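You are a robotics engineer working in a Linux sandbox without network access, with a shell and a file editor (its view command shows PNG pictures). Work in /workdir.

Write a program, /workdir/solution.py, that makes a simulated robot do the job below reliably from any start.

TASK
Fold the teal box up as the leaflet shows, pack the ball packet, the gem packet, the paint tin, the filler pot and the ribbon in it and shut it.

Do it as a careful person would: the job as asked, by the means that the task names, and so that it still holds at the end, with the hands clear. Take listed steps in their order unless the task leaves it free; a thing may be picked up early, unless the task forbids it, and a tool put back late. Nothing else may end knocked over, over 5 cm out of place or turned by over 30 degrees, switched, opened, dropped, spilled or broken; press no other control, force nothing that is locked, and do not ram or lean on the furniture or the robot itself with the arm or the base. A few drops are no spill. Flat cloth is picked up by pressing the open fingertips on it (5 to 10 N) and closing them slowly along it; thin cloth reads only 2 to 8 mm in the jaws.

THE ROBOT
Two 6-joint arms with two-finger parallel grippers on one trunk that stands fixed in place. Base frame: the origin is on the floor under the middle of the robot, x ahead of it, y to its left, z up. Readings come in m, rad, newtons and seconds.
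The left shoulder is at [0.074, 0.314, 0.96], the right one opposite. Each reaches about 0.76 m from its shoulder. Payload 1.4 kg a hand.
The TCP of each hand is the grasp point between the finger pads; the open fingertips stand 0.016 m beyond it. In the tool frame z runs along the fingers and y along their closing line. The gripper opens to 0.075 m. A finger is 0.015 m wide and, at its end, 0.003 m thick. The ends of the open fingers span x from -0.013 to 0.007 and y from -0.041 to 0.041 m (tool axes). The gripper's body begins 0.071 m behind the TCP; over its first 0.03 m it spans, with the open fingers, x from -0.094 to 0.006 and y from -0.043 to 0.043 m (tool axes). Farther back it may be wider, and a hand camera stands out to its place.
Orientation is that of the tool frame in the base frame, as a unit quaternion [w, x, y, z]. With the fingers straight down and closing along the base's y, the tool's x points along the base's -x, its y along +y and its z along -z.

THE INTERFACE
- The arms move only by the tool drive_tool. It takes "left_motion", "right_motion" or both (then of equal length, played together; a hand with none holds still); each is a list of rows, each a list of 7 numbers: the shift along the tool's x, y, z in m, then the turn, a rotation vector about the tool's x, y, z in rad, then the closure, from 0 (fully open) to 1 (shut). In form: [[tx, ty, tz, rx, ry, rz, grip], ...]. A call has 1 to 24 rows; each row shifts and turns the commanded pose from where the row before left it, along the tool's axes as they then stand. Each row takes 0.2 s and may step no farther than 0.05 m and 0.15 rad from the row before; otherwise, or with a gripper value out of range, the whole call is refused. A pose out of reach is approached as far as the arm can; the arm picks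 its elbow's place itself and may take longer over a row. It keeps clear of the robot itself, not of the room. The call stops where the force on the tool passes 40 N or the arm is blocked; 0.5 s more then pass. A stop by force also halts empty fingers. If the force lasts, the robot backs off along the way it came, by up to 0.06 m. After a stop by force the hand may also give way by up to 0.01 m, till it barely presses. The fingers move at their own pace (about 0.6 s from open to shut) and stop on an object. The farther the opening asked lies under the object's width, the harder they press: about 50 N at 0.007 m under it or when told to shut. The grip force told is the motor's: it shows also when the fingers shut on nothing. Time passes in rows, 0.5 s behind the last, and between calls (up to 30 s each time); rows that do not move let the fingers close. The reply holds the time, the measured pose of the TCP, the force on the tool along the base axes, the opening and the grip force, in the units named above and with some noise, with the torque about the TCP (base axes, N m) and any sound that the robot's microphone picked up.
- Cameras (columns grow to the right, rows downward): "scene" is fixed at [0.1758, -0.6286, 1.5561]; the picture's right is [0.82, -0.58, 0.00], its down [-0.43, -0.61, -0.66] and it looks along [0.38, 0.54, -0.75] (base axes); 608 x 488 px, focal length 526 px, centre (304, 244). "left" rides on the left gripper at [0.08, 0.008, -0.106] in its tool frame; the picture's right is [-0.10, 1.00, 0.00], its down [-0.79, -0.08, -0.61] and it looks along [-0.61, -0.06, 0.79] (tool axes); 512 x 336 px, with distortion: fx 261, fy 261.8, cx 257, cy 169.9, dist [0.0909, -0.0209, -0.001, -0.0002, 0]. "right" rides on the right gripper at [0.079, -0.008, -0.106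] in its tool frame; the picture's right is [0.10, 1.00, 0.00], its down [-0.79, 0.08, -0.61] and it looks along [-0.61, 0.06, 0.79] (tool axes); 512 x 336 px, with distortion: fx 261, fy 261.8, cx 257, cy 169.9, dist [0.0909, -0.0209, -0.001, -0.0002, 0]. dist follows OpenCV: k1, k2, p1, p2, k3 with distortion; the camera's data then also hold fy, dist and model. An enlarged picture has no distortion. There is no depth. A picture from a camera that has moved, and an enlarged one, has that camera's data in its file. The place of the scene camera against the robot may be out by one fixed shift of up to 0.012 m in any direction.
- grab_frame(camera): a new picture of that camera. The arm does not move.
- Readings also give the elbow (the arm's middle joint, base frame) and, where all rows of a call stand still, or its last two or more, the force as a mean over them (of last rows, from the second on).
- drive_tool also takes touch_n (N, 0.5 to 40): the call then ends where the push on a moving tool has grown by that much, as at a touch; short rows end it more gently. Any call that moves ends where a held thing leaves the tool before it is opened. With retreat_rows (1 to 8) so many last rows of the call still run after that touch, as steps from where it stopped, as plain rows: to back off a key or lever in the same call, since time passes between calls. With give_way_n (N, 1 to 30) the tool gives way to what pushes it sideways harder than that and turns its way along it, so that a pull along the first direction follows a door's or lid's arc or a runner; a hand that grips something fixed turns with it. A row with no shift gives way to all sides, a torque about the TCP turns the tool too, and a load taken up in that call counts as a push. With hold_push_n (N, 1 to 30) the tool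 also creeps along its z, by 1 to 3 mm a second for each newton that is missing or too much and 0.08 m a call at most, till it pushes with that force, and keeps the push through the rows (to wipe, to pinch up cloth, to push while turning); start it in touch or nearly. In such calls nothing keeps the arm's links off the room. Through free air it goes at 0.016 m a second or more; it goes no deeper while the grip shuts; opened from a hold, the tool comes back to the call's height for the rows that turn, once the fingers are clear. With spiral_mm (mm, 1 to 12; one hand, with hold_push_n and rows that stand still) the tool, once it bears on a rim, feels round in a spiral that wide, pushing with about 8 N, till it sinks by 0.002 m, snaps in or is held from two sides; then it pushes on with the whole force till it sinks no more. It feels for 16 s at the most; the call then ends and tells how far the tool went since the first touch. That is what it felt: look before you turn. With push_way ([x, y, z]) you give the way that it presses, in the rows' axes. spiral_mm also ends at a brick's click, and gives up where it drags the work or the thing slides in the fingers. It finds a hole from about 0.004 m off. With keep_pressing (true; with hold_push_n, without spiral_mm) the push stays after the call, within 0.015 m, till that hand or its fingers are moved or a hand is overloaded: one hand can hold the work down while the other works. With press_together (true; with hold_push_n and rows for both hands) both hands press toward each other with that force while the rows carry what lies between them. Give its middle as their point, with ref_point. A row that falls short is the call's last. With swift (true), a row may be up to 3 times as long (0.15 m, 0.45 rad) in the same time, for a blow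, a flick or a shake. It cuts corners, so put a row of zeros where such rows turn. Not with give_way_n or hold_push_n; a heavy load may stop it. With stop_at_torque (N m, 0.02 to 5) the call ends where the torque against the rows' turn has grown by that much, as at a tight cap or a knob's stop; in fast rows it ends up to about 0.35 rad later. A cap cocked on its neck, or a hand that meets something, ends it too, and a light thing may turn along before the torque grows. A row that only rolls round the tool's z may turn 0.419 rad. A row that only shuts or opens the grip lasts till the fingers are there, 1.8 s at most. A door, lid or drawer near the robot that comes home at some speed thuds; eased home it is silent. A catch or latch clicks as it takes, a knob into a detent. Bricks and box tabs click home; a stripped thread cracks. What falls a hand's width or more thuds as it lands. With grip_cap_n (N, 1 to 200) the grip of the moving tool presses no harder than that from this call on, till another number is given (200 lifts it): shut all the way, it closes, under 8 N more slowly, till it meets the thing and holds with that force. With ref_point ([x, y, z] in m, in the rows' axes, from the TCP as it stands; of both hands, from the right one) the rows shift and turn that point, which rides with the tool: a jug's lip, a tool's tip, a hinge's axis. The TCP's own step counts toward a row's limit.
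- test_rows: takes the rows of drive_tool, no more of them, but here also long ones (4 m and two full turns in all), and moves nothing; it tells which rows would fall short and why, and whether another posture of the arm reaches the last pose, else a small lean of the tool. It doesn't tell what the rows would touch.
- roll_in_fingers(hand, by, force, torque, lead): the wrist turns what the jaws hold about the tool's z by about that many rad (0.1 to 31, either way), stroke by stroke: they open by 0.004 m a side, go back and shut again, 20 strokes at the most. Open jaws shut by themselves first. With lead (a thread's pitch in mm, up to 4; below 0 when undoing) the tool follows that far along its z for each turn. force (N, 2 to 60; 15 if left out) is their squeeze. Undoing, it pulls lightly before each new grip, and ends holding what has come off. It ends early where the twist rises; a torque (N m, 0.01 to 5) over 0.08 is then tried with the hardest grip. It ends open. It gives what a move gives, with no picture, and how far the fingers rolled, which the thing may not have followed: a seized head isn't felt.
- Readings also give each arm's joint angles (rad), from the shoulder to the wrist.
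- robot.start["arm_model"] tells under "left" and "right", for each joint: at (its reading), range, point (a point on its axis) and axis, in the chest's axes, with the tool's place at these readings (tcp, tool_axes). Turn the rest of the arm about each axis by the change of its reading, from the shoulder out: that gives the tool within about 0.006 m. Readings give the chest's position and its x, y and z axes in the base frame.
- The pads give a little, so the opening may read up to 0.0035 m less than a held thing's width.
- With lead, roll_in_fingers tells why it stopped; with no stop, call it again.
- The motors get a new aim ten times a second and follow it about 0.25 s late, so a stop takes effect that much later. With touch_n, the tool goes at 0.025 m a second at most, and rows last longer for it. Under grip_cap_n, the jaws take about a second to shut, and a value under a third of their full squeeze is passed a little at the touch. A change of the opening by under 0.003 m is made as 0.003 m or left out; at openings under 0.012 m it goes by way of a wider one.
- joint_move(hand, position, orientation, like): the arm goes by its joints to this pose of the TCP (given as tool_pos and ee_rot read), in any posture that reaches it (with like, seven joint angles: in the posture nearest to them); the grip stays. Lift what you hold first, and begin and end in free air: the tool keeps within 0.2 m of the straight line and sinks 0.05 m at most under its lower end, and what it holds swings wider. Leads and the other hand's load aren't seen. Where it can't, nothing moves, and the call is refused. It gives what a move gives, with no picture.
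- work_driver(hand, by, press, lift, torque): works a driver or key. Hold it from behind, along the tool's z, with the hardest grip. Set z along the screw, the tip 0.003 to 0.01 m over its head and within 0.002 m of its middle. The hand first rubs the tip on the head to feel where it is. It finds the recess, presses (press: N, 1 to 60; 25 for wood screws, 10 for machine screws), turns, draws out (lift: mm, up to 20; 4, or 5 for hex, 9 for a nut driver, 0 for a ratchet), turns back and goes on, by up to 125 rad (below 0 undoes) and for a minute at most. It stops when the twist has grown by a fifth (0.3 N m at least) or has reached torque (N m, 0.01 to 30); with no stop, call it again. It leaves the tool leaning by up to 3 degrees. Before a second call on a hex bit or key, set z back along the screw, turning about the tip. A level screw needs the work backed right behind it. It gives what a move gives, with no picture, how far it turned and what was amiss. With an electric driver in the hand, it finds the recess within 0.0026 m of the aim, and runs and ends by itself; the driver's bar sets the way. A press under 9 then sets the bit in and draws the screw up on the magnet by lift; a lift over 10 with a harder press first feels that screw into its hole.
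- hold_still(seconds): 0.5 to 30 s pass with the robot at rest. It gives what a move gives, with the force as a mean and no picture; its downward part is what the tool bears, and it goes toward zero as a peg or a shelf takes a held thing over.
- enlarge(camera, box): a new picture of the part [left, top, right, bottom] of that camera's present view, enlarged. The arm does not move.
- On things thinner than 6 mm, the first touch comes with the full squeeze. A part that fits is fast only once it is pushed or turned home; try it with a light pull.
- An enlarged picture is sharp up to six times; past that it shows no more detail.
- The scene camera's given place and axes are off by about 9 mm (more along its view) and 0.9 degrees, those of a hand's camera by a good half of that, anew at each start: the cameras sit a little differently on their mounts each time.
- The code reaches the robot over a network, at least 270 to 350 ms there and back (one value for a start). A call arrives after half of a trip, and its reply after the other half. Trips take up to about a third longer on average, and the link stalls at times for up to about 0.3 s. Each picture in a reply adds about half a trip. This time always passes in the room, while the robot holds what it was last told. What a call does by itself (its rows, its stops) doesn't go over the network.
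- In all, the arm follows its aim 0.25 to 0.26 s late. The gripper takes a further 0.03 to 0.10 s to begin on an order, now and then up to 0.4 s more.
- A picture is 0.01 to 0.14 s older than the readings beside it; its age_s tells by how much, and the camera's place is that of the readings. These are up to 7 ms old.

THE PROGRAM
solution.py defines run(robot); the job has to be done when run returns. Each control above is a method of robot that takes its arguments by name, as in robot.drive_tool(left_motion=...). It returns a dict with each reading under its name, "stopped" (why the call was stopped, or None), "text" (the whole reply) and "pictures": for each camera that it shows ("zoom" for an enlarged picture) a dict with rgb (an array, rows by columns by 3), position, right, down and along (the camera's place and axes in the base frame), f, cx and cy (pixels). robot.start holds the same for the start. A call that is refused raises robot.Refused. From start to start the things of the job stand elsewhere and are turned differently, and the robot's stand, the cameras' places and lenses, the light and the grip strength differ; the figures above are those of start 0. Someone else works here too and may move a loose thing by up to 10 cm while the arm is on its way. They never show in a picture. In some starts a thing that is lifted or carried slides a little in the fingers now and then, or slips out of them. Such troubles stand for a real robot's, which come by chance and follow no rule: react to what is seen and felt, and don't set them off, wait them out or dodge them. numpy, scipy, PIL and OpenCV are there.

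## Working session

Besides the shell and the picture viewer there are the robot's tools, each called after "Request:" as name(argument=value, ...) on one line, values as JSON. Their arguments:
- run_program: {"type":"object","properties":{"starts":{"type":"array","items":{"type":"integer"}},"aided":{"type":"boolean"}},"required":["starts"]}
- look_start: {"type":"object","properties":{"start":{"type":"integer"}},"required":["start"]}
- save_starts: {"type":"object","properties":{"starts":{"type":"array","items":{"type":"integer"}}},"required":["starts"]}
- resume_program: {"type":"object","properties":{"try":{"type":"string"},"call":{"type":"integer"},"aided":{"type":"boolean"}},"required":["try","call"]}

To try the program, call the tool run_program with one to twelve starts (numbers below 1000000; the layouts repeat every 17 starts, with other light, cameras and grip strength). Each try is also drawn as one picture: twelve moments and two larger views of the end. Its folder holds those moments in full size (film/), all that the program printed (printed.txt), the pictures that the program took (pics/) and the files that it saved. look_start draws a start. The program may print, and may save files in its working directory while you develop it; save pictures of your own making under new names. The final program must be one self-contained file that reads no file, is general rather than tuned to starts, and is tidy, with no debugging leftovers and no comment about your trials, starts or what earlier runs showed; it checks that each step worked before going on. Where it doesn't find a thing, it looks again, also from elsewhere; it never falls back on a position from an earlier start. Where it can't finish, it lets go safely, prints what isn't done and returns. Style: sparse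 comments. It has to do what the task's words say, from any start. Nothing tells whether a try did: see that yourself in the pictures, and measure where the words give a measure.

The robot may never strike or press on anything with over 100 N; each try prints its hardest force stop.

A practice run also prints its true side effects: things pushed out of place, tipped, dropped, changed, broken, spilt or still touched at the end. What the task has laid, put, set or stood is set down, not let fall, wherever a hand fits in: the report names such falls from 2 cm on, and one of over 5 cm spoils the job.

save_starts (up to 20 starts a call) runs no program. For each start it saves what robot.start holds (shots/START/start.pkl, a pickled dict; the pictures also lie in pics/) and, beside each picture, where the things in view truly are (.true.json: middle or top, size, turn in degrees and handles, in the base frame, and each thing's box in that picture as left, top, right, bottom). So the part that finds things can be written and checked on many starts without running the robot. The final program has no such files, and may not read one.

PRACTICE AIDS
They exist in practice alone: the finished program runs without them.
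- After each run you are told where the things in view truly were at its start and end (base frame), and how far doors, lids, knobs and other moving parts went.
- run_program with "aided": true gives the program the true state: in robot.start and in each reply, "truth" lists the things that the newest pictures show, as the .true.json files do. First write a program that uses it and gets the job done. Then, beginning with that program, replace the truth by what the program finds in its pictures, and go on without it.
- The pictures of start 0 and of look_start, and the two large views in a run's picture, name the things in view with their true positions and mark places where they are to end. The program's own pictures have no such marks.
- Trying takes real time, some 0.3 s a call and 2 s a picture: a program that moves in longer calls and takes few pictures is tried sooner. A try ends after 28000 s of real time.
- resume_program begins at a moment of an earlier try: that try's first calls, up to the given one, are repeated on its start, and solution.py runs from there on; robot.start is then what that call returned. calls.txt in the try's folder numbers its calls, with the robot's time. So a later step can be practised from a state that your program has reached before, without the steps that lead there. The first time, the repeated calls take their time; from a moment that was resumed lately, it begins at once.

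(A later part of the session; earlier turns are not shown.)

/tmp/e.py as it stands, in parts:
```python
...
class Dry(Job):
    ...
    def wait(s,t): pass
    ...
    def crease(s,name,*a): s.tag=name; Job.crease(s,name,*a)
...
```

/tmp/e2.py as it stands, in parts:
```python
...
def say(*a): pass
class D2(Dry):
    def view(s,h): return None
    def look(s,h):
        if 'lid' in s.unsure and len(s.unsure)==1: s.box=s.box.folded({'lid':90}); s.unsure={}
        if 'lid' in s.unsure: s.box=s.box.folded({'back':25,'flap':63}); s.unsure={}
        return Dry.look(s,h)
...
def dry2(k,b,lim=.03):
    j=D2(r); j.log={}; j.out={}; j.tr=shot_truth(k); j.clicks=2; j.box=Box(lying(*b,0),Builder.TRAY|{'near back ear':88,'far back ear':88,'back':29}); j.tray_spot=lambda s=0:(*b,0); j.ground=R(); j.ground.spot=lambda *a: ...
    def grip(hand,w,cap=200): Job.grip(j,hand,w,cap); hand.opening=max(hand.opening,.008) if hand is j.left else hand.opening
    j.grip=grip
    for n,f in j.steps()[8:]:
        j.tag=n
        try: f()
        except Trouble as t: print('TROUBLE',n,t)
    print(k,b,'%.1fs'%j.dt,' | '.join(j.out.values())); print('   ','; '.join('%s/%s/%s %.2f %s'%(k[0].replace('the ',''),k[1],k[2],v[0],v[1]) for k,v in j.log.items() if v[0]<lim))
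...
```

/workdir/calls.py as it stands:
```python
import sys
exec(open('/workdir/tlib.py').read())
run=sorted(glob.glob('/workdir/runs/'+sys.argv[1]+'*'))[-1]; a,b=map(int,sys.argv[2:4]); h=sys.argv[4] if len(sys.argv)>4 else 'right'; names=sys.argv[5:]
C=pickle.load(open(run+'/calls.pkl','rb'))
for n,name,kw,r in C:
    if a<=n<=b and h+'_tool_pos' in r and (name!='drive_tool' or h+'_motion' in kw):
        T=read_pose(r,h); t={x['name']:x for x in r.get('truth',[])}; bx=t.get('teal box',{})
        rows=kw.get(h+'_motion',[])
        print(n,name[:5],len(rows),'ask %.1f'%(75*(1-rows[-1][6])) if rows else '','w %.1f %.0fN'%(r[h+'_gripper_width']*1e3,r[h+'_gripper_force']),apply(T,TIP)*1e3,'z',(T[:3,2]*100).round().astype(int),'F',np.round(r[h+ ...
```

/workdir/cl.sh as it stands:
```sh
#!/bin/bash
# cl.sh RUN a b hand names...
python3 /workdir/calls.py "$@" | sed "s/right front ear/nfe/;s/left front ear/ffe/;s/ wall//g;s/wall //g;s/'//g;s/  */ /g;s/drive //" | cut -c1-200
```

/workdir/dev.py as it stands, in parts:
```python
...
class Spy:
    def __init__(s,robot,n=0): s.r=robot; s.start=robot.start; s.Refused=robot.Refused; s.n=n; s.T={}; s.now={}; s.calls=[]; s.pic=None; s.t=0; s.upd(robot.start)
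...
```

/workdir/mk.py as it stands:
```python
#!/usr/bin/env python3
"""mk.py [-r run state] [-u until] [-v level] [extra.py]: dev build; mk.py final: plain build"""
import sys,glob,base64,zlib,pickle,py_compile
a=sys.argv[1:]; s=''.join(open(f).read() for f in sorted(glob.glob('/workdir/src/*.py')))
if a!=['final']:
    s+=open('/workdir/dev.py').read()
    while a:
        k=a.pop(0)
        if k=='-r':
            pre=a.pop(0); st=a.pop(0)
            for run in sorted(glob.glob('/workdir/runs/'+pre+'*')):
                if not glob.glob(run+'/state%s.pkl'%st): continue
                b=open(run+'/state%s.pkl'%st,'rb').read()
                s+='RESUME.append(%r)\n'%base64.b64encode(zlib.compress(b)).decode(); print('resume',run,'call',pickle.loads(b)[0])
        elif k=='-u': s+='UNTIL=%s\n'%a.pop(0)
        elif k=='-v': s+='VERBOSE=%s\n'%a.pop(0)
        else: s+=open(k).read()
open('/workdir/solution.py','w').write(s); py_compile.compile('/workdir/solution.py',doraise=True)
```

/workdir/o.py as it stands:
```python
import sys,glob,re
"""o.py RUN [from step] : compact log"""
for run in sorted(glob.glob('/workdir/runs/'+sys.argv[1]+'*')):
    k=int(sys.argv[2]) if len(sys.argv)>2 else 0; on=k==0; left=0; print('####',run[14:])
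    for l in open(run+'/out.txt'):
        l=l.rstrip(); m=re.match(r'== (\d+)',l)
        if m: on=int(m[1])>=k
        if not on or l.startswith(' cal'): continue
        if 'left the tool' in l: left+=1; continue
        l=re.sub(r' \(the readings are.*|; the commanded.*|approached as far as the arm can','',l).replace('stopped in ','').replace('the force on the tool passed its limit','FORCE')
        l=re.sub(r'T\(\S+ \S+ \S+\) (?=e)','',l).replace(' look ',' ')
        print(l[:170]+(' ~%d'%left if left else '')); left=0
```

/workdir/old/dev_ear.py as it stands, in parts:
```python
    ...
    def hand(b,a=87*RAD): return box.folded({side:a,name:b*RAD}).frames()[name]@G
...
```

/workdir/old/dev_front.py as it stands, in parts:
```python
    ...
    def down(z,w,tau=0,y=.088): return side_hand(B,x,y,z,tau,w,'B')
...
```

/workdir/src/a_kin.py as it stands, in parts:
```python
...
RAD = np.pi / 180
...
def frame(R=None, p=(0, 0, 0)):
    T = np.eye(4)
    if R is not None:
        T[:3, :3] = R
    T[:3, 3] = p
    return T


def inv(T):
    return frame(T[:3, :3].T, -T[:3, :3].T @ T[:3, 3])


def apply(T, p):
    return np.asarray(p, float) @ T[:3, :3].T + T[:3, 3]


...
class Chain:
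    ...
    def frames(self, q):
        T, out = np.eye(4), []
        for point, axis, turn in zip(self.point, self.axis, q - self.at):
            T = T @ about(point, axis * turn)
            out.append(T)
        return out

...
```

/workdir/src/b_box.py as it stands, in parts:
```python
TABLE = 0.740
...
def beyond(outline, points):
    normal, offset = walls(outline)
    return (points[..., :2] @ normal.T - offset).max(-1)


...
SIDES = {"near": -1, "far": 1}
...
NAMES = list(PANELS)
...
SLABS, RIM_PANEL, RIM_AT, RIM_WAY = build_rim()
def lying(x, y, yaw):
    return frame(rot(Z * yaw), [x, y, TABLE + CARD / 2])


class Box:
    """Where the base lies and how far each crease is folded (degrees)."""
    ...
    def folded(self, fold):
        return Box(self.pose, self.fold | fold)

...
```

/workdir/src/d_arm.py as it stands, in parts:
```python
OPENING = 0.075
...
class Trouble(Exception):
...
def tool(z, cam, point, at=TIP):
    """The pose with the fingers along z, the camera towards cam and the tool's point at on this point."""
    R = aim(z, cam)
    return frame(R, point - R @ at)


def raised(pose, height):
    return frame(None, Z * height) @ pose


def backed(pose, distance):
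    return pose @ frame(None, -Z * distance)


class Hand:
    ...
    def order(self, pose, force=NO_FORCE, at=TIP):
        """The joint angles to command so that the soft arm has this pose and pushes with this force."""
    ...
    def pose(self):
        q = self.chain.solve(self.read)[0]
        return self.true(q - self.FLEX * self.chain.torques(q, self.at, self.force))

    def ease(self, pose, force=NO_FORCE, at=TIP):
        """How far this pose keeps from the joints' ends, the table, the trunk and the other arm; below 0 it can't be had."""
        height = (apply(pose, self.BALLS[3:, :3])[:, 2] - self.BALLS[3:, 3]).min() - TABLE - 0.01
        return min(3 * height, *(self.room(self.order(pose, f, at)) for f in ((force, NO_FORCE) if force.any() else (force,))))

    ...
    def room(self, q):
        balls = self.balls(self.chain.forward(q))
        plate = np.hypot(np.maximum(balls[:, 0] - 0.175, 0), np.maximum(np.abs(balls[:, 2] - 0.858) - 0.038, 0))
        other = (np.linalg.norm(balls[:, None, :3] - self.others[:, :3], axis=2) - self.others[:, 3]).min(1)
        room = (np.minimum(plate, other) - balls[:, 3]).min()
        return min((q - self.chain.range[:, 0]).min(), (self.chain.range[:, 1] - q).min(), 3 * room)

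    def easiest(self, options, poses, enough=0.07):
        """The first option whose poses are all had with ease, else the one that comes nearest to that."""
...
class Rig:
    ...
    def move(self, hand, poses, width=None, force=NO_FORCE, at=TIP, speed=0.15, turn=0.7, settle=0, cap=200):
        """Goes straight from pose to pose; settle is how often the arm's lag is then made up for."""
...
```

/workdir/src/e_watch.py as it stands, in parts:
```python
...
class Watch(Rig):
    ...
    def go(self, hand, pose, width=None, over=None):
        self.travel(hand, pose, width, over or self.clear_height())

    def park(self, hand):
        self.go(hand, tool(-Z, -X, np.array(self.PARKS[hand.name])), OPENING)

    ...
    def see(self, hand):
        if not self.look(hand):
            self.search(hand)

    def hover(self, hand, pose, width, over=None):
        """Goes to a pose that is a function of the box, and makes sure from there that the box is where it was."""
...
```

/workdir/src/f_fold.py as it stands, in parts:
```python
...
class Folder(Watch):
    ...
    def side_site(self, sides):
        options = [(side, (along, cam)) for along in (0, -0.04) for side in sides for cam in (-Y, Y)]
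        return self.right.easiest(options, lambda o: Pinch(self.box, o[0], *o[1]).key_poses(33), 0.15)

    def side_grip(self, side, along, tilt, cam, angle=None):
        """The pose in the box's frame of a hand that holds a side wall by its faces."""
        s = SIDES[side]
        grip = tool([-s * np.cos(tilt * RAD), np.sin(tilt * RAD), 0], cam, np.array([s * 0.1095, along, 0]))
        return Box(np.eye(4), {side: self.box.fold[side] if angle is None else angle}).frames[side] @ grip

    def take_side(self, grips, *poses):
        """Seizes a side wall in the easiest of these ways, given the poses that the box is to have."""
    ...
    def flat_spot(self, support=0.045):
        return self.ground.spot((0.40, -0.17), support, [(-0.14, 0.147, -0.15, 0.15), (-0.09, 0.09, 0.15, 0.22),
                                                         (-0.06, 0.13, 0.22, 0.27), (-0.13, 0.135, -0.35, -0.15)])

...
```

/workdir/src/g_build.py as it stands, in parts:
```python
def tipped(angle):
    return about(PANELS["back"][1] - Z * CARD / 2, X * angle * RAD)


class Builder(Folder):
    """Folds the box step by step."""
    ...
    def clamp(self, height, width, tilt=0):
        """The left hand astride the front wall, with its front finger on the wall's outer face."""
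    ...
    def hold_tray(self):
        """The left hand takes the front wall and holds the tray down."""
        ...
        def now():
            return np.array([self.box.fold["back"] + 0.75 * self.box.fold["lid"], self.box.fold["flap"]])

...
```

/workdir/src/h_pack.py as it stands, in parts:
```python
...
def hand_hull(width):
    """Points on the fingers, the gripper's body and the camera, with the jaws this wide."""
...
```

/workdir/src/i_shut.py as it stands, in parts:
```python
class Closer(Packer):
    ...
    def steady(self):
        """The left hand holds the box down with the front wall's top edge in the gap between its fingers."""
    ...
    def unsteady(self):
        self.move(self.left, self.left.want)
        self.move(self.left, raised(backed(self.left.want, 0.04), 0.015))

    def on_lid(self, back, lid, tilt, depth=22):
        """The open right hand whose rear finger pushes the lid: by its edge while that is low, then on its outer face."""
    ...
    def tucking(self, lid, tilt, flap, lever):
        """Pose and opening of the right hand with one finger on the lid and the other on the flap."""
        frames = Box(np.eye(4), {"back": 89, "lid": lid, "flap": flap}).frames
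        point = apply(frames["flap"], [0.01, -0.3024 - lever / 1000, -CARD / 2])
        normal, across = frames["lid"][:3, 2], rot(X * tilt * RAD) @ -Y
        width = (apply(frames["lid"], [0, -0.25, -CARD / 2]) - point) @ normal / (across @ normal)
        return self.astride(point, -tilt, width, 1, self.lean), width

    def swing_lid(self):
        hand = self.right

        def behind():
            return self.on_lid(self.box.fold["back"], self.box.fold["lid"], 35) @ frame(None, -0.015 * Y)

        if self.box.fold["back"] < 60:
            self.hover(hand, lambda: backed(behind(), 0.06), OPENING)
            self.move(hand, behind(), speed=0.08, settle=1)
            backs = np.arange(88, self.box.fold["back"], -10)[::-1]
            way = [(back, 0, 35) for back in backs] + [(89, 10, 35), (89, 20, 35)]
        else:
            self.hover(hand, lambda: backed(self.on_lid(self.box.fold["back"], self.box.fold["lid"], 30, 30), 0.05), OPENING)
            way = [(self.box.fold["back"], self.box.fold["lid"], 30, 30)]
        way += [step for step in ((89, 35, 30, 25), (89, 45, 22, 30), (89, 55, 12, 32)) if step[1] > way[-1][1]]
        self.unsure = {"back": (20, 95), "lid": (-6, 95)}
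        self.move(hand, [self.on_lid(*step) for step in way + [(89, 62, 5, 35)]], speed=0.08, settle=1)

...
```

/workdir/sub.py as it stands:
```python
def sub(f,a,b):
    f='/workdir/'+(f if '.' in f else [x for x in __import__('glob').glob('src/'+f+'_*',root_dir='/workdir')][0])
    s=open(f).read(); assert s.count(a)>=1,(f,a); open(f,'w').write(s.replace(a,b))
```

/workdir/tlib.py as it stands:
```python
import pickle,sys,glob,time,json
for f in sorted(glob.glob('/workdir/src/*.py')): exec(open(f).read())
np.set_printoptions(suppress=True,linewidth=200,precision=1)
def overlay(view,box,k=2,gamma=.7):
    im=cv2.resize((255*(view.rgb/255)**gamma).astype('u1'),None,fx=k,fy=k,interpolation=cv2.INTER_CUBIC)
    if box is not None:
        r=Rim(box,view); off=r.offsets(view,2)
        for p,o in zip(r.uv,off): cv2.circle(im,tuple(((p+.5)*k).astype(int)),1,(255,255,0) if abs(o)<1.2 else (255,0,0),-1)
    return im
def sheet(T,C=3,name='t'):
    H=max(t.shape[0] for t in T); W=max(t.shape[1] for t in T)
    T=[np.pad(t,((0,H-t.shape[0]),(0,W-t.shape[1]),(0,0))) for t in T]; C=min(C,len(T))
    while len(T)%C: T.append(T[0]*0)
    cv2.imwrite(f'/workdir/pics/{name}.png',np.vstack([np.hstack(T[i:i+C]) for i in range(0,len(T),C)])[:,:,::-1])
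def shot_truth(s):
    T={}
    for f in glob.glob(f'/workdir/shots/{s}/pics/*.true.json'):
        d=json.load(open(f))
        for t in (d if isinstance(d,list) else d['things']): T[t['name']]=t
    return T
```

```bash
cd /workdir; cat /tmp/e.py; cat > /tmp/c.py <<'EOF'
exec(open('/tmp/e.py').read().split("if __"+"name__")[0])
def hand_gap(P,w):
    x,y,z=(P*1e3).T; d=16-z; w=w*500; y=np.abs(y)
    fin=np.max([(-13-.93*d-x)*.73,x-7,w-y,(y-w-3-.325*d)*.95,-d,d-87],0)
    body=np.max([-94-x,x-6,y-43,z+71,-101-z],0)
    mot=np.maximum(np.hypot(x+44,y)-36,np.maximum(z+101,-200-z))
    cam=np.max([60-x,x-97,y-22,z+90,-120-z],0)
    return np.min([fin,body,mot,cam],0)
def gaps(box,pose,w,skip=()):
    out={}
    for i,n in enumerate(NAMES):
        if n in skip: continue
        P=apply(inv(pose)@box.frames[n],RIM_AT[RIM_PANEL==i])
        if len(P): out[n]=hand_gap(P,w).min()
    out['table']=(apply(pose,hand_hull(w))[:,2].min()-TABLE)*1e3
    k=min(out,key=out.get); return out[k],k
EOF
cat > /tmp/c1.py <<'EOF'
exec(open('/tmp/c.py').read())
j=Dry(r); j.log={}; j.tag=''; j.park(j.left); j.park(j.right); h=j.right
F=Builder.TRAY|{'near back ear':88,'far back ear':88}
spots=[(.39,-.03),(.41,-.03),(.35,-.03),(.37,-.125),(.395,-.115),(.40,-.15),(.43,-.08),(.39,-.2)]
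print('tipping')
for side in('near','far'):
 for cam in(1,-1):
  for al in(.03,0,-.03,-.05):
   for tilt in(-12,-22,-32):
    j.box=Box(lying(.4,0,0),F); g=j.side_grip(side,al,tilt,cam*Y,89)
    c=min(gaps(Box(j.box.pose@tipped(a),F|{'back':a}),j.box.pose@tipped(a)@g,w,(side,)) for a,w in((0,.036),(45,.003),(88,.003)))
    if c[0]<3: continue
    es=[min([h.ease(lying(*s,0)@tipped(a)@g) for a in(0,30,60,88)]+[h.ease(backed(lying(*s,0)@g,.05))]) for s in spots]
    if max(es)>.03: print(side,cam,al,tilt,'gap %.0f %s'%c,np.round(es,2).tolist())
print('wing')
F|={'near wing':90,'far wing':90,'flap':62}
for side in('near','far'):
 for cam in(1,-1):
  for t0,t1 in((45,-30),(50,-20),(55,-15),(45,-15),(60,-10)):
   for y in(-.25,-.21):
    s_=SIDES[side]
    def P(b,a):
        t=t0+(t1-t0)*a/88+a
        return b.folded({'back':a}).frames[side+' wing']@tool([-s_*np.cos(t*RAD),np.sin(t*RAD),0],cam*Y,np.array([s_*.099,y,0]))
    b=Box(lying(.4,0,0),F); c=min(gaps(b.folded({'back':a}),P(b,a),w,(side+' wing',)) for a,w in((0,.036),(45,.003),(88,.003)))
    if c[0]<3: continue
    es=[min([h.ease(P(Box(lying(*s,0),F),a)) for a in(0,30,60,88)]+[h.ease(backed(P(Box(lying(*s,0),F),0),.05))]) for s in spots]
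    print(side,cam,t0,t1,y,'gap %.0f %s'%c,np.round(es,2).tolist())
EOF
./mk.py >/dev/null; python3 /tmp/c1.py
```

```text
exec(open('/workdir/tlib.py').read())
import inspect
np.set_printoptions(precision=2)
class R: pass
r=R(); r.start=pickle.load(open('shots/7/start.pkl','rb'))
def why(h,q):
    m=np.minimum(q-h.chain.range[:,0],h.chain.range[:,1]-q); e=h.room(q)
    if m.min()<=e+1e-9: i=m.argmin(); return 'J%d%s'%(i+1,'-' if q[i]<h.chain.range[i].mean() else '+')
    o=h.others; h.others=o+9*np.array([1,0,0,0]); e2=h.room(q); h.others=o
    return 'plate' if e2<=e+1e-9 else 'other'
class Dry(Job):
    log={}
    def play(s,hand,steps,cap=200):
        fr=[f for f in inspect.stack(0)[1:] if f.function not in('move','travel','go','grip','hover','carry','turn')][0]
        for q,w in steps:
            e=hand.room(q); k=(s.tag,hand.name[0],fr.function)
            if e<s.log.get(k,(9,))[0]: s.log[k]=(e,why(hand,q),fr.lineno)
        hand.told=hand.chain.forward(steps[-1][0]); hand.read=hand.chain.forward(hand.joints(hand.want)); hand.opening=max(.002,steps[-1][1])
        for h,o in (s.hands,s.hands[::-1]): h.others=o.balls(o.read)
    def wait(s,t): pass
    def anchor(s,h): pass
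    def look(s,h):
        s.box=s.box.folded({k:{'ear':85,'ont':36,'ack':25,'ing':min(88,s.box.fold[k]+30),'lap':min(65,s.box.fold[k]+30)}.get(k[-3:],80) if k not in SIDES else 80 for k in s.unsure}); s.unsure={}; return True
    def ear(s,name,*a): s.tag=name; Job.ear(s,name,*a)
    def crease(s,name,*a): s.tag=name; Job.crease(s,name,*a)
    def press_home(s):
        try: Job.press_home(s)
        except Trouble: pass
def dry(a,b,steps=slice(3,8),lim=.04):
    j=Dry(r); j.log={}; j.box=Box(lying(*a),{'near':78,'far':78}); j.flat_spot=lambda s=0:a; j.tray_spot=lambda s=0:b; j.tag='park'; j.park(j.left); j.park(j.right)
    for n,f in j.steps()[steps]:
        j.tag=n; f()
    print(a,b,'; '.join('%s/%s/%s %.2f %s'%(k[0].replace('the ',''),k[1],k[2],v[0],v[1]) for k,v in j.log.items() if v[0]<lim))
    return j
if __name__=='__main__':
  for a,b in (((.41,-.17),(.40,-.03)),((.40,-.17),(.44,-.03)),((.38,-.17),(.385,-.03)),((.41,-.30),(.40,-.19)),((.41,-.24),(.40,-.12))): dry((*a,0),(*b,0))
tipping
near 1 0 -12 gap 10 near wing [-0.37, -0.34, -0.46, -0.21, -0.18, -0.08, -0.2, 0.04]
near -1 0 -12 gap 13 near wing [0.03, 0.03, 0.03, -0.58, -0.49, -0.62, -0.18, -0.75]
far 1 -0.03 -32 gap 16 base [-0.36, -0.35, -0.39, -0.12, -0.11, -0.03, -0.31, 0.07]
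wing
near -1 45 -30 -0.25 gap 10 lid [-0.08, -0.08, -0.16, -0.42, -0.34, -0.41, -0.18, -0.52]
near -1 45 -30 -0.21 gap 8 flap [0.08, 0.05, 0.03, -0.31, -0.23, -0.32, -0.05, -0.45]
near -1 50 -20 -0.21 gap 9 flap [-0.02, 0.01, -0.1, -0.4, -0.33, -0.41, -0.15, -0.52]
near -1 55 -15 -0.21 gap 5 table [-0.14, -0.11, -0.23, -0.5, -0.42, -0.49, -0.26, -0.6]
near -1 45 -15 -0.21 gap 8 flap [0.08, 0.08, 0.03, -0.31, -0.23, -0.32, -0.05, -0.45]
far -1 45 -30 -0.25 gap 10 lid [-0.43, -0.41, -0.46, -0.17, -0.16, -0.18, -0.38, -0.44]
far -1 45 -30 -0.21 gap 8 flap [-0.36, -0.34, -0.25, -0.07, -0.01, -0.1, -0.31, -0.22]
far -1 50 -20 -0.21 gap 9 flap [-0.28, -0.26, 0.02, -0.16, -0.1, -0.18, -0.26, -0.3]
far -1 55 -15 -0.21 gap 5 table [-0.09, -0.26, 0.0, -0.25, -0.19, -0.27, -0.26, -0.54]
far -1 45 -15 -0.21 gap 8 flap [-0.09, -0.26, 0.08, -0.07, -0.01, -0.1, -0.26, -0.22]
```

```bash
cd /workdir; cat > /tmp/c1.py <<'EOF'
exec(open('/tmp/c.py').read())
j=Dry(r); j.log={}; j.tag=''; j.park(j.left); j.park(j.right); h=j.right
F=Builder.TRAY|{'near back ear':88,'far back ear':88}
spots=[(.39,-.03),(.41,-.03),(.35,-.03),(.37,-.125),(.395,-.115),(.40,-.15),(.43,-.08),(.39,-.2)]
def E(Ts):
    e=[h.ease(T) for T in Ts]; i=int(np.argmin(e)); q=h.order(Ts[i])
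    return '%5.2f'%e[i]+(' %d%-5s'%(i,why(h,q) if abs(h.room(q)-e[i])<1e-6 else 'table') if e[i]<.05 else ' '*7)
print('tipping',spots)
for side,cam in(('near',1),('near',-1),('far',1)):
  for al in(.03,0,-.03):
   for tilt in(-12,-22,-32):
    j.box=Box(lying(.4,0,0),F); g=j.side_grip(side,al,tilt,cam*Y,89)
    c=min(gaps(Box(j.box.pose@tipped(a),F|{'back':a}),j.box.pose@tipped(a)@g,w,(side,'base')) for a,w in((0,.036),(45,.003),(88,.003)))
    if c[0]<-6: continue
    print('%-4s %2d %5.2f %d'%(side,cam,al,tilt),'gap %3.0f %-9s'%c,''.join(E([lying(*s,0)@tipped(a)@g for a in(0,30,60,88)]+[backed(lying(*s,0)@g,.05)]) for s in spots))
EOF
python3 /tmp/c1.py; for s in 0 1 7 9 15; do n=$(python3 o.py 069_start$s 7 | grep "== 7" | sed 's/.*#\([0-9]*\).*/\1/'); ./cl.sh 069_start$s $((n+2)) $((n+16)) right "back wall" "wall top"| awk 'NR%3==0' | cut -c1-130; echo; done
```

```text
tipping [(0.39, -0.03), (0.41, -0.03), (0.35, -0.03), (0.37, -0.125), (0.395, -0.115), (0.4, -0.15), (0.43, -0.08), (0.39, -0.2)]
near  1  0.03 -12 gap  25 lid       -0.43 4J6+  -0.39 4J6+  -0.51 4J6+  -0.28 4J6+  -0.25 4J6+  -0.16 4J6+  -0.26 4J6+  -0.04 4J6+  
near  1  0.03 -22 gap  25 table     -0.51 4J6+  -0.47 4J6+  -0.59 4J6+  -0.40 4J6+  -0.37 4J6+  -0.29 4J6+  -0.36 4J6+  -0.18 4J6+  
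near  1  0.03 -32 gap  17 inner     -0.60 4J6+  -0.57 4J6+  -0.67 4J6+  -0.51 4J6+  -0.48 4J6+  -0.41 4J6+  -0.47 4J6+  -0.33 4J6+  
near  1  0.00 -12 gap  10 near wing -0.37 4J6+  -0.34 4J6+  -0.46 4J6+  -0.21 4J6+  -0.18 4J6+  -0.08 4J6+  -0.20 4J6+   0.04 3J4+  
near  1  0.00 -22 gap  23 lid       -0.47 4J6+  -0.43 4J6+  -0.55 4J6+  -0.34 4J6+  -0.31 4J6+  -0.22 4J6+  -0.31 4J6+  -0.10 4J6+  
near  1  0.00 -32 gap  24 table     -0.56 4J6+  -0.53 4J6+  -0.64 4J6+  -0.46 4J6+  -0.43 4J6+  -0.35 4J6+  -0.42 4J6+  -0.25 4J6+  
near  1 -0.03 -22 gap   5 near wing -0.42 4J6+  -0.38 4J6+  -0.51 4J6+  -0.27 4J6+  -0.24 4J6+  -0.14 4J6+  -0.25 4J6+   0.00 4J6+  
near  1 -0.03 -32 gap  21 top       -0.53 4J6+  -0.49 4J6+  -0.60 4J6+  -0.40 4J6+  -0.37 4J6+  -0.28 4J6+  -0.37 4J6+  -0.17 4J6+  
near -1  0.03 -12 gap  -1 top        0.12        0.12        0.12       -0.58 3J6-  -0.48 3J6-  -0.62 3J6-  -0.17 3J6-  -0.75 3J6-  
near -1  0.00 -12 gap  13 near wing  0.03 3table 0.03 3table 0.03 3table-0.58 3J6-  -0.49 3J6-  -0.62 3J6-  -0.18 3J6-  -0.75 3J6-  
near -1  0.00 -22 gap   2 top        0.11        0.08        0.11       -0.25 3J6-  -0.13 3J6-  -0.31 3J6-   0.11       -0.51 3J6-  
near -1 -0.03 -22 gap   6 near wing  0.02 3table 0.02 3table 0.02 3table-0.25 3J6-  -0.14 3J6-  -0.32 3J6-   0.02 3table-0.52 3J6-  
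near -1 -0.03 -32 gap  -5 top       -0.03 4J4+  -0.08 4J4+   0.05 4J4+   0.03 3J6-   0.10       -0.06 3J6-   0.10       -0.29 3J6-  
far   1  0.03 -12 gap  25 lid       -0.26 4J3-  -0.26 0J3-  -0.21 4J6+  -0.09 3J4+  -0.12 3J4+  -0.34 3J4+  -0.26 4J3-  -0.58 3J4+  
far   1  0.03 -22 gap  25 table     -0.27 4J4+  -0.26 0J3-  -0.29 4J6+  -0.11 4J6+  -0.10 4J6+  -0.03 4J6+  -0.26 0J3-  -0.24 3J4+  
far   1  0.03 -32 gap  17 inner     -0.38 4J4+  -0.37 4J4+  -0.41 4J4+  -0.23 4J6+  -0.35 4J4+  -0.33 4J4+  -0.34 4J4+  -0.06 4J6+  
far   1  0.00 -12 gap  10 far wing  -0.11 4J6+  -0.26 4J3-  -0.16 4J6+  -0.05 3J4+  -0.08 3J4+  -0.32 3J4+  -0.01 4J4+  -0.60 3J4+  
far   1  0.00 -22 gap  23 lid       -0.26 4J4+  -0.26 0J3-  -0.25 4J6+  -0.06 4J6+  -0.05 4J6+   0.02 4J6+  -0.26 0J3-  -0.20 3J4+  
far   1  0.00 -32 gap  24 table     -0.37 4J4+  -0.36 4J4+  -0.40 4J4+  -0.17 4J6+  -0.31 4J4+  -0.09 4J6+  -0.32 4J4+   0.00 4J6+  
far   1 -0.03 -22 gap   5 far wing  -0.26 4J3-  -0.26 4J3-  -0.20 4J6+   0.00 4J6+   0.01 4J6+   0.02 3table-0.26 4J3-  -0.17 3J4+  
far   1 -0.03 -32 gap  21 top       -0.36 4J4+  -0.35 4J4+  -0.39 4J4+  -0.12 4J6+  -0.11 4J6+  -0.03 4J6+  -0.31 4J4+   0.07       
352 1 ask 36.0 w 35.9 0N [316.5 -25.2 766.5] z [ -3 -35 -94] F [0 0 1] [0.404, -0.025, 0.742] {top: 81.2, back: -0.0}
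355 1 ask 0.0 w 2.1 50N [316.9 -25.9 765.1] z [ -3 -35 -94] F [1 0 1] [0.404, -0.025, 0.741] {top: 81.2, back: -0.0}
358 1 ask 0.0 w 2.1 50N [ 328.6 -140.1 836.9] z [ 2 93 -36] F [0 0 4] [0.409, -0.114, 0.828] 88 {top: 81.2, back: 87.8}
361 1 ask 0.0 w 2.1 50N [317.8 -27.6 765.7] z [ -3 -36 -93] F [-1 -2 1] [0.406, -0.029, 0.743] 1 {top: 81.2, back: 30.9}


359 2 ask 36.0 w 36.1 0N [299.2 -23.6 769.9] z [ -3 -35 -94] F [ 1 4 -1] [0.386, -0.023, 0.742] {top: 80.7, back: -0.0}
362 1 ask 0.0 w 2.2 53N [300. -25. 768.] z [ -3 -35 -93] F [2 6 1] [0.385, -0.023, 0.741] {top: 80.7, back: 0.0}
365 1 ask 0.0 w 2.2 53N [ 309.1 -137.7 835.5] z [ 0 93 -36] F [-3 3 3] [0.389, -0.11, 0.829] 88 {top: 80.7, back: 87.7}
368 1 ask 0.0 w 2.2 54N [298.4 -28.6 769.1] z [ -4 -37 -93] F [3 3 2] [0.384, -0.028, 0.743] 1 {top: 80.7, back: 30.7}

393 2 ask 36.0 w 36.2 0N [301.9 -15.7 768.9] z [ -1 -34 -94] F [1 3 1] [0.388, -0.018, 0.742] {top: 80.2, back: -0.0}
396 1 ask 0.0 w 2.2 55N [303.5 -20. 766.5] z [ -1 -35 -94] F [-3 -3 1] [0.388, -0.018, 0.742] {top: 80.2, back: -0.0}
399 1 ask 0.0 w 2.2 55N [ 313.8 -133.7 836.7] z [ 1 93 -38] F [0 2 2] [0.393, -0.106, 0.829] 88 {top: 80.2, back: 86.5}
402 1 ask 0.0 w 2.2 55N [303.4 -22.8 767.5] z [ -2 -36 -93] F [-2 -4 1] [0.389, -0.023, 0.742] 1 {top: 80.2, back: 31.1}

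395 2 ask 36.0 w 36.2 0N [316.8 -4.1 770. ] z [ 5 -33 -94] F [1 2 0] [0.406, -0.027, 0.742] {top: 79.7, back: -0.0}
398 1 ask 0.0 w 2.2 53N [320.2 -6.4 767. ] z [ 5 -34 -94] F [-2 -3 1] [0.406, -0.028, 0.742] {top: 79.7, back: 0.0}
401 11 ask 0.0 w 0.0 40N [ 324.9 -134.3 827. ] z [ 5 91 -42] F [0 1 2] [0.404, -0.065, 0.741] {back: 7.2, top: 79.7}
404 1 ask 0.0 w 0.0 40N [318.6 -22.2 793.4] z [ 5 -39 -92] F [-2 -4 9] [0.404, -0.065, 0.741] {top: 79.7, back: 7.2}
bash: 347
370
445
390: arithmetic syntax error in expression (error token is "370
445
390")
```

```bash
cd /workdir; cat > /tmp/c2.py <<'EOF'
exec(open('/tmp/c1.py').read().split("print('tipping'")[0])
F|={'near wing':90,'far wing':90,'flap':62}
def P(s,back,flap,lean,x,cam):
    grip = tool([np.sin(lean * RAD), np.cos(lean * RAD), 0], cam, np.array([x, -0.325, 0]))
    return Box(lying(*s,0),F|{"back": back, "lid": 0, "flap": flap}).frames["flap"] @ grip
print(spots)
for cam in(-1,1):
 for lean in(0,15,30,45,60):
  for x in(0,.035):
   c=min(gaps(Box(lying(.4,0,0),F|{'back':a}),P((.4,0),a,62,lean,x,cam*X),w,('flap',)) for a,w in((0,.04),(45,.003)))
   if c[0]<0: continue
   print(cam,lean,x,'gap %3.0f %-9s'%c,''.join(E([P(s,a,f,lean,x,cam*X) for a,f in((0,62),(40,56),(65,52),(82,50))]+[backed(P(s,0,62,lean,x,cam*X),.06)]) for s in spots))
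print('tip map')
for al,tilt in((0,-20),(-.015,-24),(-.03,-27),(-.045,-31)):
  j.box=Box(lying(.4,0,0),F); g=j.side_grip('near',al,tilt,-Y,89); F0=F|{'near wing':0,'far wing':0,'flap':0}
  print(al,tilt,[('%.0f %s'%gaps(Box(j.box.pose@tipped(a),F0|{'back':a}),j.box.pose@tipped(a)@g,w,('near','base'))) for a,w in((0,.036),(80,.003),(88,.003))])
  for x in(.37,.39,.41,.43):
    print('  ',x,[max([a for a in range(56,92,4) if min(h.ease(T) for T in(backed(lying(x,y,0)@g,.05),lying(x,y,0)@g,lying(x,y,0)@tipped(a)@g))>.02],default=0) for y in(-.03,-.06,-.09,-.12,-.15,-.18)])
EOF
python3 /tmp/c2.py
```

```text
[(0.39, -0.03), (0.41, -0.03), (0.35, -0.03), (0.37, -0.125), (0.395, -0.115), (0.4, -0.15), (0.43, -0.08), (0.39, -0.2)]
-1 0 0 gap  11 table     -0.72 3J4+  -0.70 3J4+  -0.55 3J4+  -0.23 3J4+  -0.33 3J4+  -0.22 3J4+  -0.64 3J4+  -0.11 4J4+  
-1 0 0.035 gap  11 table     -0.68 3J4+  -0.66 3J4+  -0.73 3J4+  -0.32 3J4+  -0.54 3J4+  -0.35 3J4+  -0.60 3J4+  -0.28 4J4+  
-1 15 0 gap   8 table     -0.28 3J4+  -0.34 3J4+  -0.23 3J4+   0.09        0.05        0.17       -0.12 3J4+   0.20       
-1 15 0.035 gap   8 table     -0.43 3J4+  -0.50 3J4+  -0.27 3J4+   0.08        0.02 3J4+   0.15       -0.25 3J4+   0.20       
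-1 30 0 gap   6 table      0.11        0.14       -0.01 4plate 0.05        0.13        0.14        0.16        0.11       
-1 30 0.035 gap   6 table      0.14        0.14        0.10        0.16        0.16        0.16        0.16        0.16       
-1 45 0 gap   4 table      0.04 4plate 0.06       -0.04 4plate-0.02 4plate 0.06        0.06        0.06        0.04 4plate
-1 45 0.035 gap   4 table      0.06        0.06        0.02 4plate 0.06        0.06        0.06        0.06        0.06       
1 0 0 gap  11 table     -0.95 1J6-  -0.95 1J6-  -0.92 1J6-  -0.88 1J6+  -0.93 1J6+  -0.84 2J6-  -1.05 1J6+  -1.02 2J6-  
1 0 0.035 gap  11 table     -0.96 1J6-  -0.97 1J6-  -0.94 1J6-  -0.90 1J6+  -0.94 1J6+  -0.87 2J6-  -1.05 1J6+  -1.03 2J6-  
1 15 0 gap   8 table     -0.96 1J6-  -0.97 1J6-  -0.93 1J6-  -0.82 2J6-  -0.87 1J6+  -0.97 2J6-  -1.01 1J6+  -0.98 2J6+  
1 15 0.035 gap   8 table     -0.98 1J6-  -0.99 1J6-  -0.96 1J6-  -0.87 2J6-  -0.90 1J6+  -1.00 2J6-  -1.02 1J6+  -0.98 2J6+  
1 30 0 gap   6 table     -0.99 1J6-  -1.00 1J6-  -0.95 1J6-  -0.97 2J6-  -0.97 2J6-  -1.03 2J6+  -0.98 1J6+  -1.01 3J6-  
1 30 0.035 gap   6 table     -1.01 1J6-  -1.02 1J6-  -0.98 1J6-  -1.03 2J6-  -1.02 2J6-  -1.00 2J6+  -0.98 1J6+  -1.07 3J6+  
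tip map
0 -20 ['5 top', '5 top', '5 top']
   0.37 [88, 88, 84, 80, 72, 68]
   0.39 [88, 88, 84, 80, 76, 68]
   0.41 [88, 88, 84, 80, 76, 72]
   0.43 [88, 88, 88, 80, 76, 72]
-0.015 -24 ['5 top', '5 top', '5 top']
   0.37 [88, 88, 88, 80, 76, 72]
   0.39 [88, 88, 88, 84, 76, 72]
   0.41 [88, 88, 88, 84, 76, 72]
   0.43 [88, 88, 88, 84, 80, 72]
-0.03 -27 ['5 top', '5 top', '5 top']
   0.37 [88, 88, 88, 84, 76, 72]
   0.39 [88, 88, 88, 84, 80, 72]
   0.41 [88, 88, 88, 84, 80, 76]
   0.43 [88, 88, 88, 88, 80, 76]
-0.045 -31 ['1 top', '1 top', '1 top']
   0.37 [88, 88, 88, 88, 80, 76]
   0.39 [88, 88, 88, 88, 80, 76]
   0.41 [88, 88, 88, 88, 84, 76]
   0.43 [0, 88, 88, 88, 84, 80]
```

```bash
cd /workdir; cat sub.py; cat > /tmp/p.py <<'EOF'
from sub import sub
sub('d','''        hand.width = hand.width if width is None else width
        steps = []
        for a, b in zip(way, way[1:]):
            count = int(np.abs(b - a) @ [0.5, 0.5, 0.4, 0.25, 0.2, 0.05] / 0.06 + np.abs(b - a).max() / 0.16) + 1
            steps += [(q, hand.width) for q in np.linspace(a, b, count + 1)[1:]]
''','''        width = hand.width if width is None else width
        steps = []
        for a, b in zip(way, way[1:]):
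            hand.width = width if b is way[-1] else max(width, hand.width)
            count = int(np.abs(b - a) @ [0.5, 0.5, 0.4, 0.25, 0.2, 0.05] / 0.06 + np.abs(b - a).max() / 0.16) + 1
            steps += [(q, hand.width) for q in np.linspace(a, b, count + 1)[1:]]
''')
sub('d','''with the fingertips at least at the height over on a long way."""''','''on a long way with the fingertips at the height over; they close last."""''')
sub('e','''                self.go(hand, pose, 0)
                if self.look(hand):''','''                self.go(hand, pose)
                self.grip(hand, 0)
                if self.look(hand):''')
sub('f','''        self.way = "roll" if self.start < 12 * RAD else "hoist" if self.start < 52 * RAD or goal < 120 else "slide"
''','''        sliding = self.start > 52 * RAD and goal > 120 and crease != "far"
        self.way = "roll" if self.start < 12 * RAD else "slide" if sliding else "hoist"
''')
sub('f','def __init__(self, box, crease, along, cam, goal=140):','def __init__(self, box, crease, along, cam, goal=150):')
sub('f','''range(45 if p.way == "hoist" else 36, 20, -3), p.key_poses, 0.05)''','''range(57 if p.way == "hoist" else 36, 20, -3), p.key_poses, 0.035)''')
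sub('f','''    def crease(self, name, site, least):
        """Bends a crease until it stays at the least angle; card springs back, so it is bent far beyond."""
''','''    def crease(self, name, site, least, wanted=0):
        """Bends a crease till it stays at the least angle, once more if it is short of the wanted one."""
''')
sub('f','''            if angle >= least:
                return
''','''            if angle >= max(least, wanted):
                return
            wanted *= angle < least
''')
sub('g','''if "near" in standing else self.flat_spot(0.09), standing)
''','''if "near" in standing else self.flat_spot(0.09), standing)
        # a far wall that leans out would hold its ear up in the inner wall's way
        if self.box.fold["far"] < 82:
            self.crease(*self.side_site(["far"]), 68, 82)
''')
sub('g','''            self.move(hand, [pose(*angles) for angles in np.linspace(start, (25, 105), 10)], force=-5 * Z, speed=0.08)
''','''            low = 25, min(slope - 25, 70)
            self.move(hand, [pose(*angles) for angles in np.linspace(start, low, 4)], force=-5 * Z, speed=0.05)
            self.move(hand, [pose(*angles) for angles in np.linspace(low, (25, 105), 9)], force=-5 * Z, speed=0.08)
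''')
sub('g','''            if self.box.fold["back"] > 15:
                return
            tilts = [tipped(angle) for angle in np.linspace(0, 88, 13)]
            self.take_side([["near"], (0, -0.03), (-22, -32), (-Y, Y)], *(self.box.pose @ T for T in tilts[::3]))
''','''            if self.box.fold["back"] > 12:
                return
            self.take_side([["near"], [-0.03], [-25], [-Y]])
            most = self.right.easiest(range(88, 66, -4), lambda angle: [self.box.pose @ tipped(angle) @ self.held[0]], 0.02)
            tilts = [tipped(angle) for angle in np.linspace(0, most, 13)]
''')
sub('g','''            grip = tool([np.sin(lean * RAD), np.cos(lean * RAD), 0], -X, np.array([0, -0.325, 0]))''','''            grip = tool([np.sin(lean * RAD), np.cos(lean * RAD), 0], -X, np.array([0.025, -0.325, 0]))''')
sub('g','''            goal = 52, np.interp(now()[1], (66, 93), (52, 35))
            for lean in (0, 10, 20, 30):''','''            goal = 84, np.interp(now()[1], (66, 93), (52, 35))
            for lean in (15, 22, 30, 38):''')
sub('g','''(27, 62), 6)], speed=0.1)''','''(30, 62), 8)], speed=0.1)''')
sub('g','''    def prop(self):''','''    def release_tray(self):
        self.move(self.left, self.left.want)
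        self.move(self.left, [self.clamp(0.035, 0.03), self.clamp(0.1, 0.04)], 0.05)

    def prop(self):''')
sub('g','''        self.move(self.left, self.left.want)
        self.move(self.left, [self.clamp(0.035, 0.03), self.clamp(0.1, 0.04)], 0.05)
''' if 0 else '''        self.prop()
        self.move(self.left, self.left.want)
        self.move(self.left, [self.clamp(0.035, 0.03), self.clamp(0.1, 0.04)], 0.05)
''','''        self.prop()
        self.release_tray()
''')
EOF
python3 /tmp/p.py; for s in 0 7 9; do ./mk.py -r 069_start$s 8; done; cat mk.py
```

```text
def sub(f,a,b):
    f='/workdir/'+(f if '.' in f else [x for x in __import__('glob').glob('src/'+f+'_*',root_dir='/workdir')][0])
    s=open(f).read(); assert s.count(a)>=1,(f,a); open(f,'w').write(s.replace(a,b))
resume /workdir/runs/069_start0 call 367
resume /workdir/runs/069_start7 call 374
resume /workdir/runs/069_start9 call 409
#!/usr/bin/env python3
"""mk.py [-r run state] [-u until] [-v level] [extra.py]: dev build; mk.py final: plain build"""
import sys,glob,base64,zlib,pickle,py_compile
a=sys.argv[1:]; s=''.join(open(f).read() for f in sorted(glob.glob('/workdir/src/*.py')))
if a!=['final']:
    s+=open('/workdir/dev.py').read()
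    while a:
        k=a.pop(0)
        if k=='-r':
            pre=a.pop(0); st=a.pop(0)
            for run in sorted(glob.glob('/workdir/runs/'+pre+'*')):
                if not glob.glob(run+'/state%s.pkl'%st): continue
                b=open(run+'/state%s.pkl'%st,'rb').read()
                s+='RESUME.append(%r)\n'%base64.b64encode(zlib.compress(b)).decode(); print('resume',run,'call',pickle.loads(b)[0])
        elif k=='-u': s+='UNTIL=%s\n'%a.pop(0)
        elif k=='-v': s+='VERBOSE=%s\n'%a.pop(0)
        else: s+=open(k).read()
open('/workdir/solution.py','w').write(s); py_compile.compile('/workdir/solution.py',doraise=True)
```

```bash
cd /workdir; cat > /tmp/p.py <<'EOF'
from sub import sub
s=open('src/i_shut.py').read()
a=s.index('    def swing_lid(self):')
s=s[:a]+'''    def pushing(self, back, lid):
        slopes = 109, 124, 134, 144, 151
        return self.on_lid(back, lid, np.interp(back + lid, slopes, (35, 30, 22, 12, 5)), np.interp(back + lid, slopes, (22, 25, 30, 32, 35)))

    def swing_lid(self):
        def behind():
            return self.pushing(self.box.fold["back"], self.box.fold["lid"]) @ frame(None, -0.015 * Y)

        self.hover(self.right, lambda: backed(behind(), 0.06), OPENING)
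        self.move(self.right, behind(), speed=0.08, settle=1)
        back, lid = self.box.fold["back"], np.clip(self.box.fold["lid"], 0, 61)
        way = [(angle, lid) for angle in np.arange(89, back, -10)[::-1]] + [(89, angle) for angle in np.arange(62, lid, -9)[::-1]]
        self.unsure = {"back": (20, 95), "lid": (-6, 95)}
        self.move(self.right, [self.pushing(*angles) for angles in way], speed=0.08, settle=1)

    def tuck(self):
        """Curls the flap under, so that it enters behind the front wall as the lid comes down."""
        for step in ((62, 0, 70, 32), (63, -4, 85, 28), (65, -6, 100, 26), (68, -8, 112, 25), (73, -8, 114, 24), (77, -10, 112, 20)):
            pose, width = self.tucking(*step)
            self.move(self.right, [pose] * 2, width, speed=0.04, settle=2)
            self.view(self.left)
            say('tuck', step)
        self.move(self.right, self.on_lid(89, 79, -5, 52), OPENING, speed=0.04, settle=1)
        self.box, self.unsure = self.box.folded({"back": 89, "flap": 95, "near wing": 89, "far wing": 89}), {"lid": (60, 92)}
        self.look(self.right)
        self.unsure = {"back": (20, 95), "lid": (0, 95), "flap": (50, 100)}
        if self.box.fold["lid"] < 76.5:
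            raise Trouble("the flap isn't in")

    def shut(self):
        hand = self.right
        if self.unsure:
            self.see(hand)
        if self.box.fold["back"] + self.box.fold["lid"] < 15:
            self.hold_tray()
            self.prop()
            self.release_tray()
            self.park(hand)
        self.steady()
        for self.lean in (0, 8, 14, 20):
            if min(hand.ease(T) for T in (self.pushing(25, 0), self.pushing(89, 10), self.tucking(77, -10, 112, 20)[0])) > 0.07:
                break
        if self.box.fold["back"] + self.box.fold["lid"] < 167:
            self.swing_lid()
            say('swung', self.lean)
            self.tuck()
        else:
            self.go(hand, raised(self.on_lid(89, 81, 10, 52), 0.02), OPENING)
        for step in ((89, 81, 10, 52), (89, 86, 15, 52), (90, 90, 15, 52), (90, 92, 15, 52)):
            self.move(hand, self.on_lid(*step), speed=0.04, settle=1)
            say('press', step, self.right.pose[2, 3] - self.right.want[2, 3])
        self.wait(15)
        self.move(hand, raised(hand.want, 0.09), speed=0.04)
        self.unsteady()
        self.wait(5)
        self.box, self.unsure = self.box.folded({"back": 90, "flap": 89}), {"lid": (40, 94)}
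        self.see(hand)
        if self.box.fold["lid"] < 87:
            raise Trouble("the lid doesn't stay shut")
'''
open('src/i_shut.py','w').write(s)
sub('g','''        self.prop()
        self.release_tray()
''','''        self.release_tray()
''')
EOF
python3 /tmp/p.py; ./mk.py; sed -i "s/'back':29})/'back':5})/" /tmp/e2.py; python3 /tmp/e2.py "((7,(.39,-.03)),(11,(.37,-.125)),(1,(.40,-.15)))"; python3 /tmp/e.py
```

```text
7 (0.39, -0.03) 1.1s bal 250/18>180/17 [38 26] w40 c7 | gem 250/18>180/17 [-42  -4] w34 c11 | pai 160/18>90/17 [-30  41] w45 c5 | fil 175/18>90/24 [-23 -51] w48 c8 | rib 175/18>59/10 [ 26 -23] w44 c5
    shutting lid/l/steady 0.01 J4+
11 (0.37, -0.125) 1.1s bal 232/18>180/17 [38 26] w40 c7 | gem 232/18>180/17 [-42  -4] w34 c11 | pai 172/18>90/17 [-30  41] w45 c5 | fil 142/18>90/24 [-23 -51] w48 c8 | rib 172/18>105/24 [ 34 -27] w44 c4
    packing/l/overview 0.01 J4+; shutting lid/r/swing_lid 0.01 J4+
1 (0.4, -0.15) 1.0s bal 141/18>180/17 [38 26] w40 c7 | gem 141/18>180/10 [-42  -4] w34 c19 | pai 141/18>90/17 [-30  41] w45 c5 | fil 141/18>90/24 [-23 -51] w48 c8 | rib 156/18>105/24 [ 34 -27] w44 c4
    Traceback (most recent call last):
  File "/tmp/e.py", line 36, in <module>
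    for a,b in (((.41,-.17),(.40,-.03)),((.40,-.17),(.44,-.03)),((.38,-.17),(.385,-.03)),((.41,-.30),(.40,-.19)),((.41,-.24),(.40,-.12))): dry((*a,0),(*b,0))
                                                                                                                                           ~~~^^^^^^^^^^^^^^^
  File "/tmp/e.py", line 32, in dry
    j.tag=n; f()
             ~^^
  File "<string>", line 91, in ears
  File "<string>", line 42, in pin
NameError: name 'say' is not defined
```

```bash
cd /workdir; sed -i "s/^class R: pass/class R: pass\ndef say(*a): pass/" /tmp/e.py; python3 /tmp/e.py
```

```text
Traceback (most recent call last):
  File "/tmp/e.py", line 37, in <module>
    for a,b in (((.41,-.17),(.40,-.03)),((.40,-.17),(.44,-.03)),((.38,-.17),(.385,-.03)),((.41,-.30),(.40,-.19)),((.41,-.24),(.40,-.12))): dry((*a,0),(*b,0))
                                                                                                                                           ~~~^^^^^^^^^^^^^^^
  File "/tmp/e.py", line 33, in dry
    j.tag=n; f()
             ~^^
  File "<string>", line 246, in tray
Trouble: the tabs don't click
```

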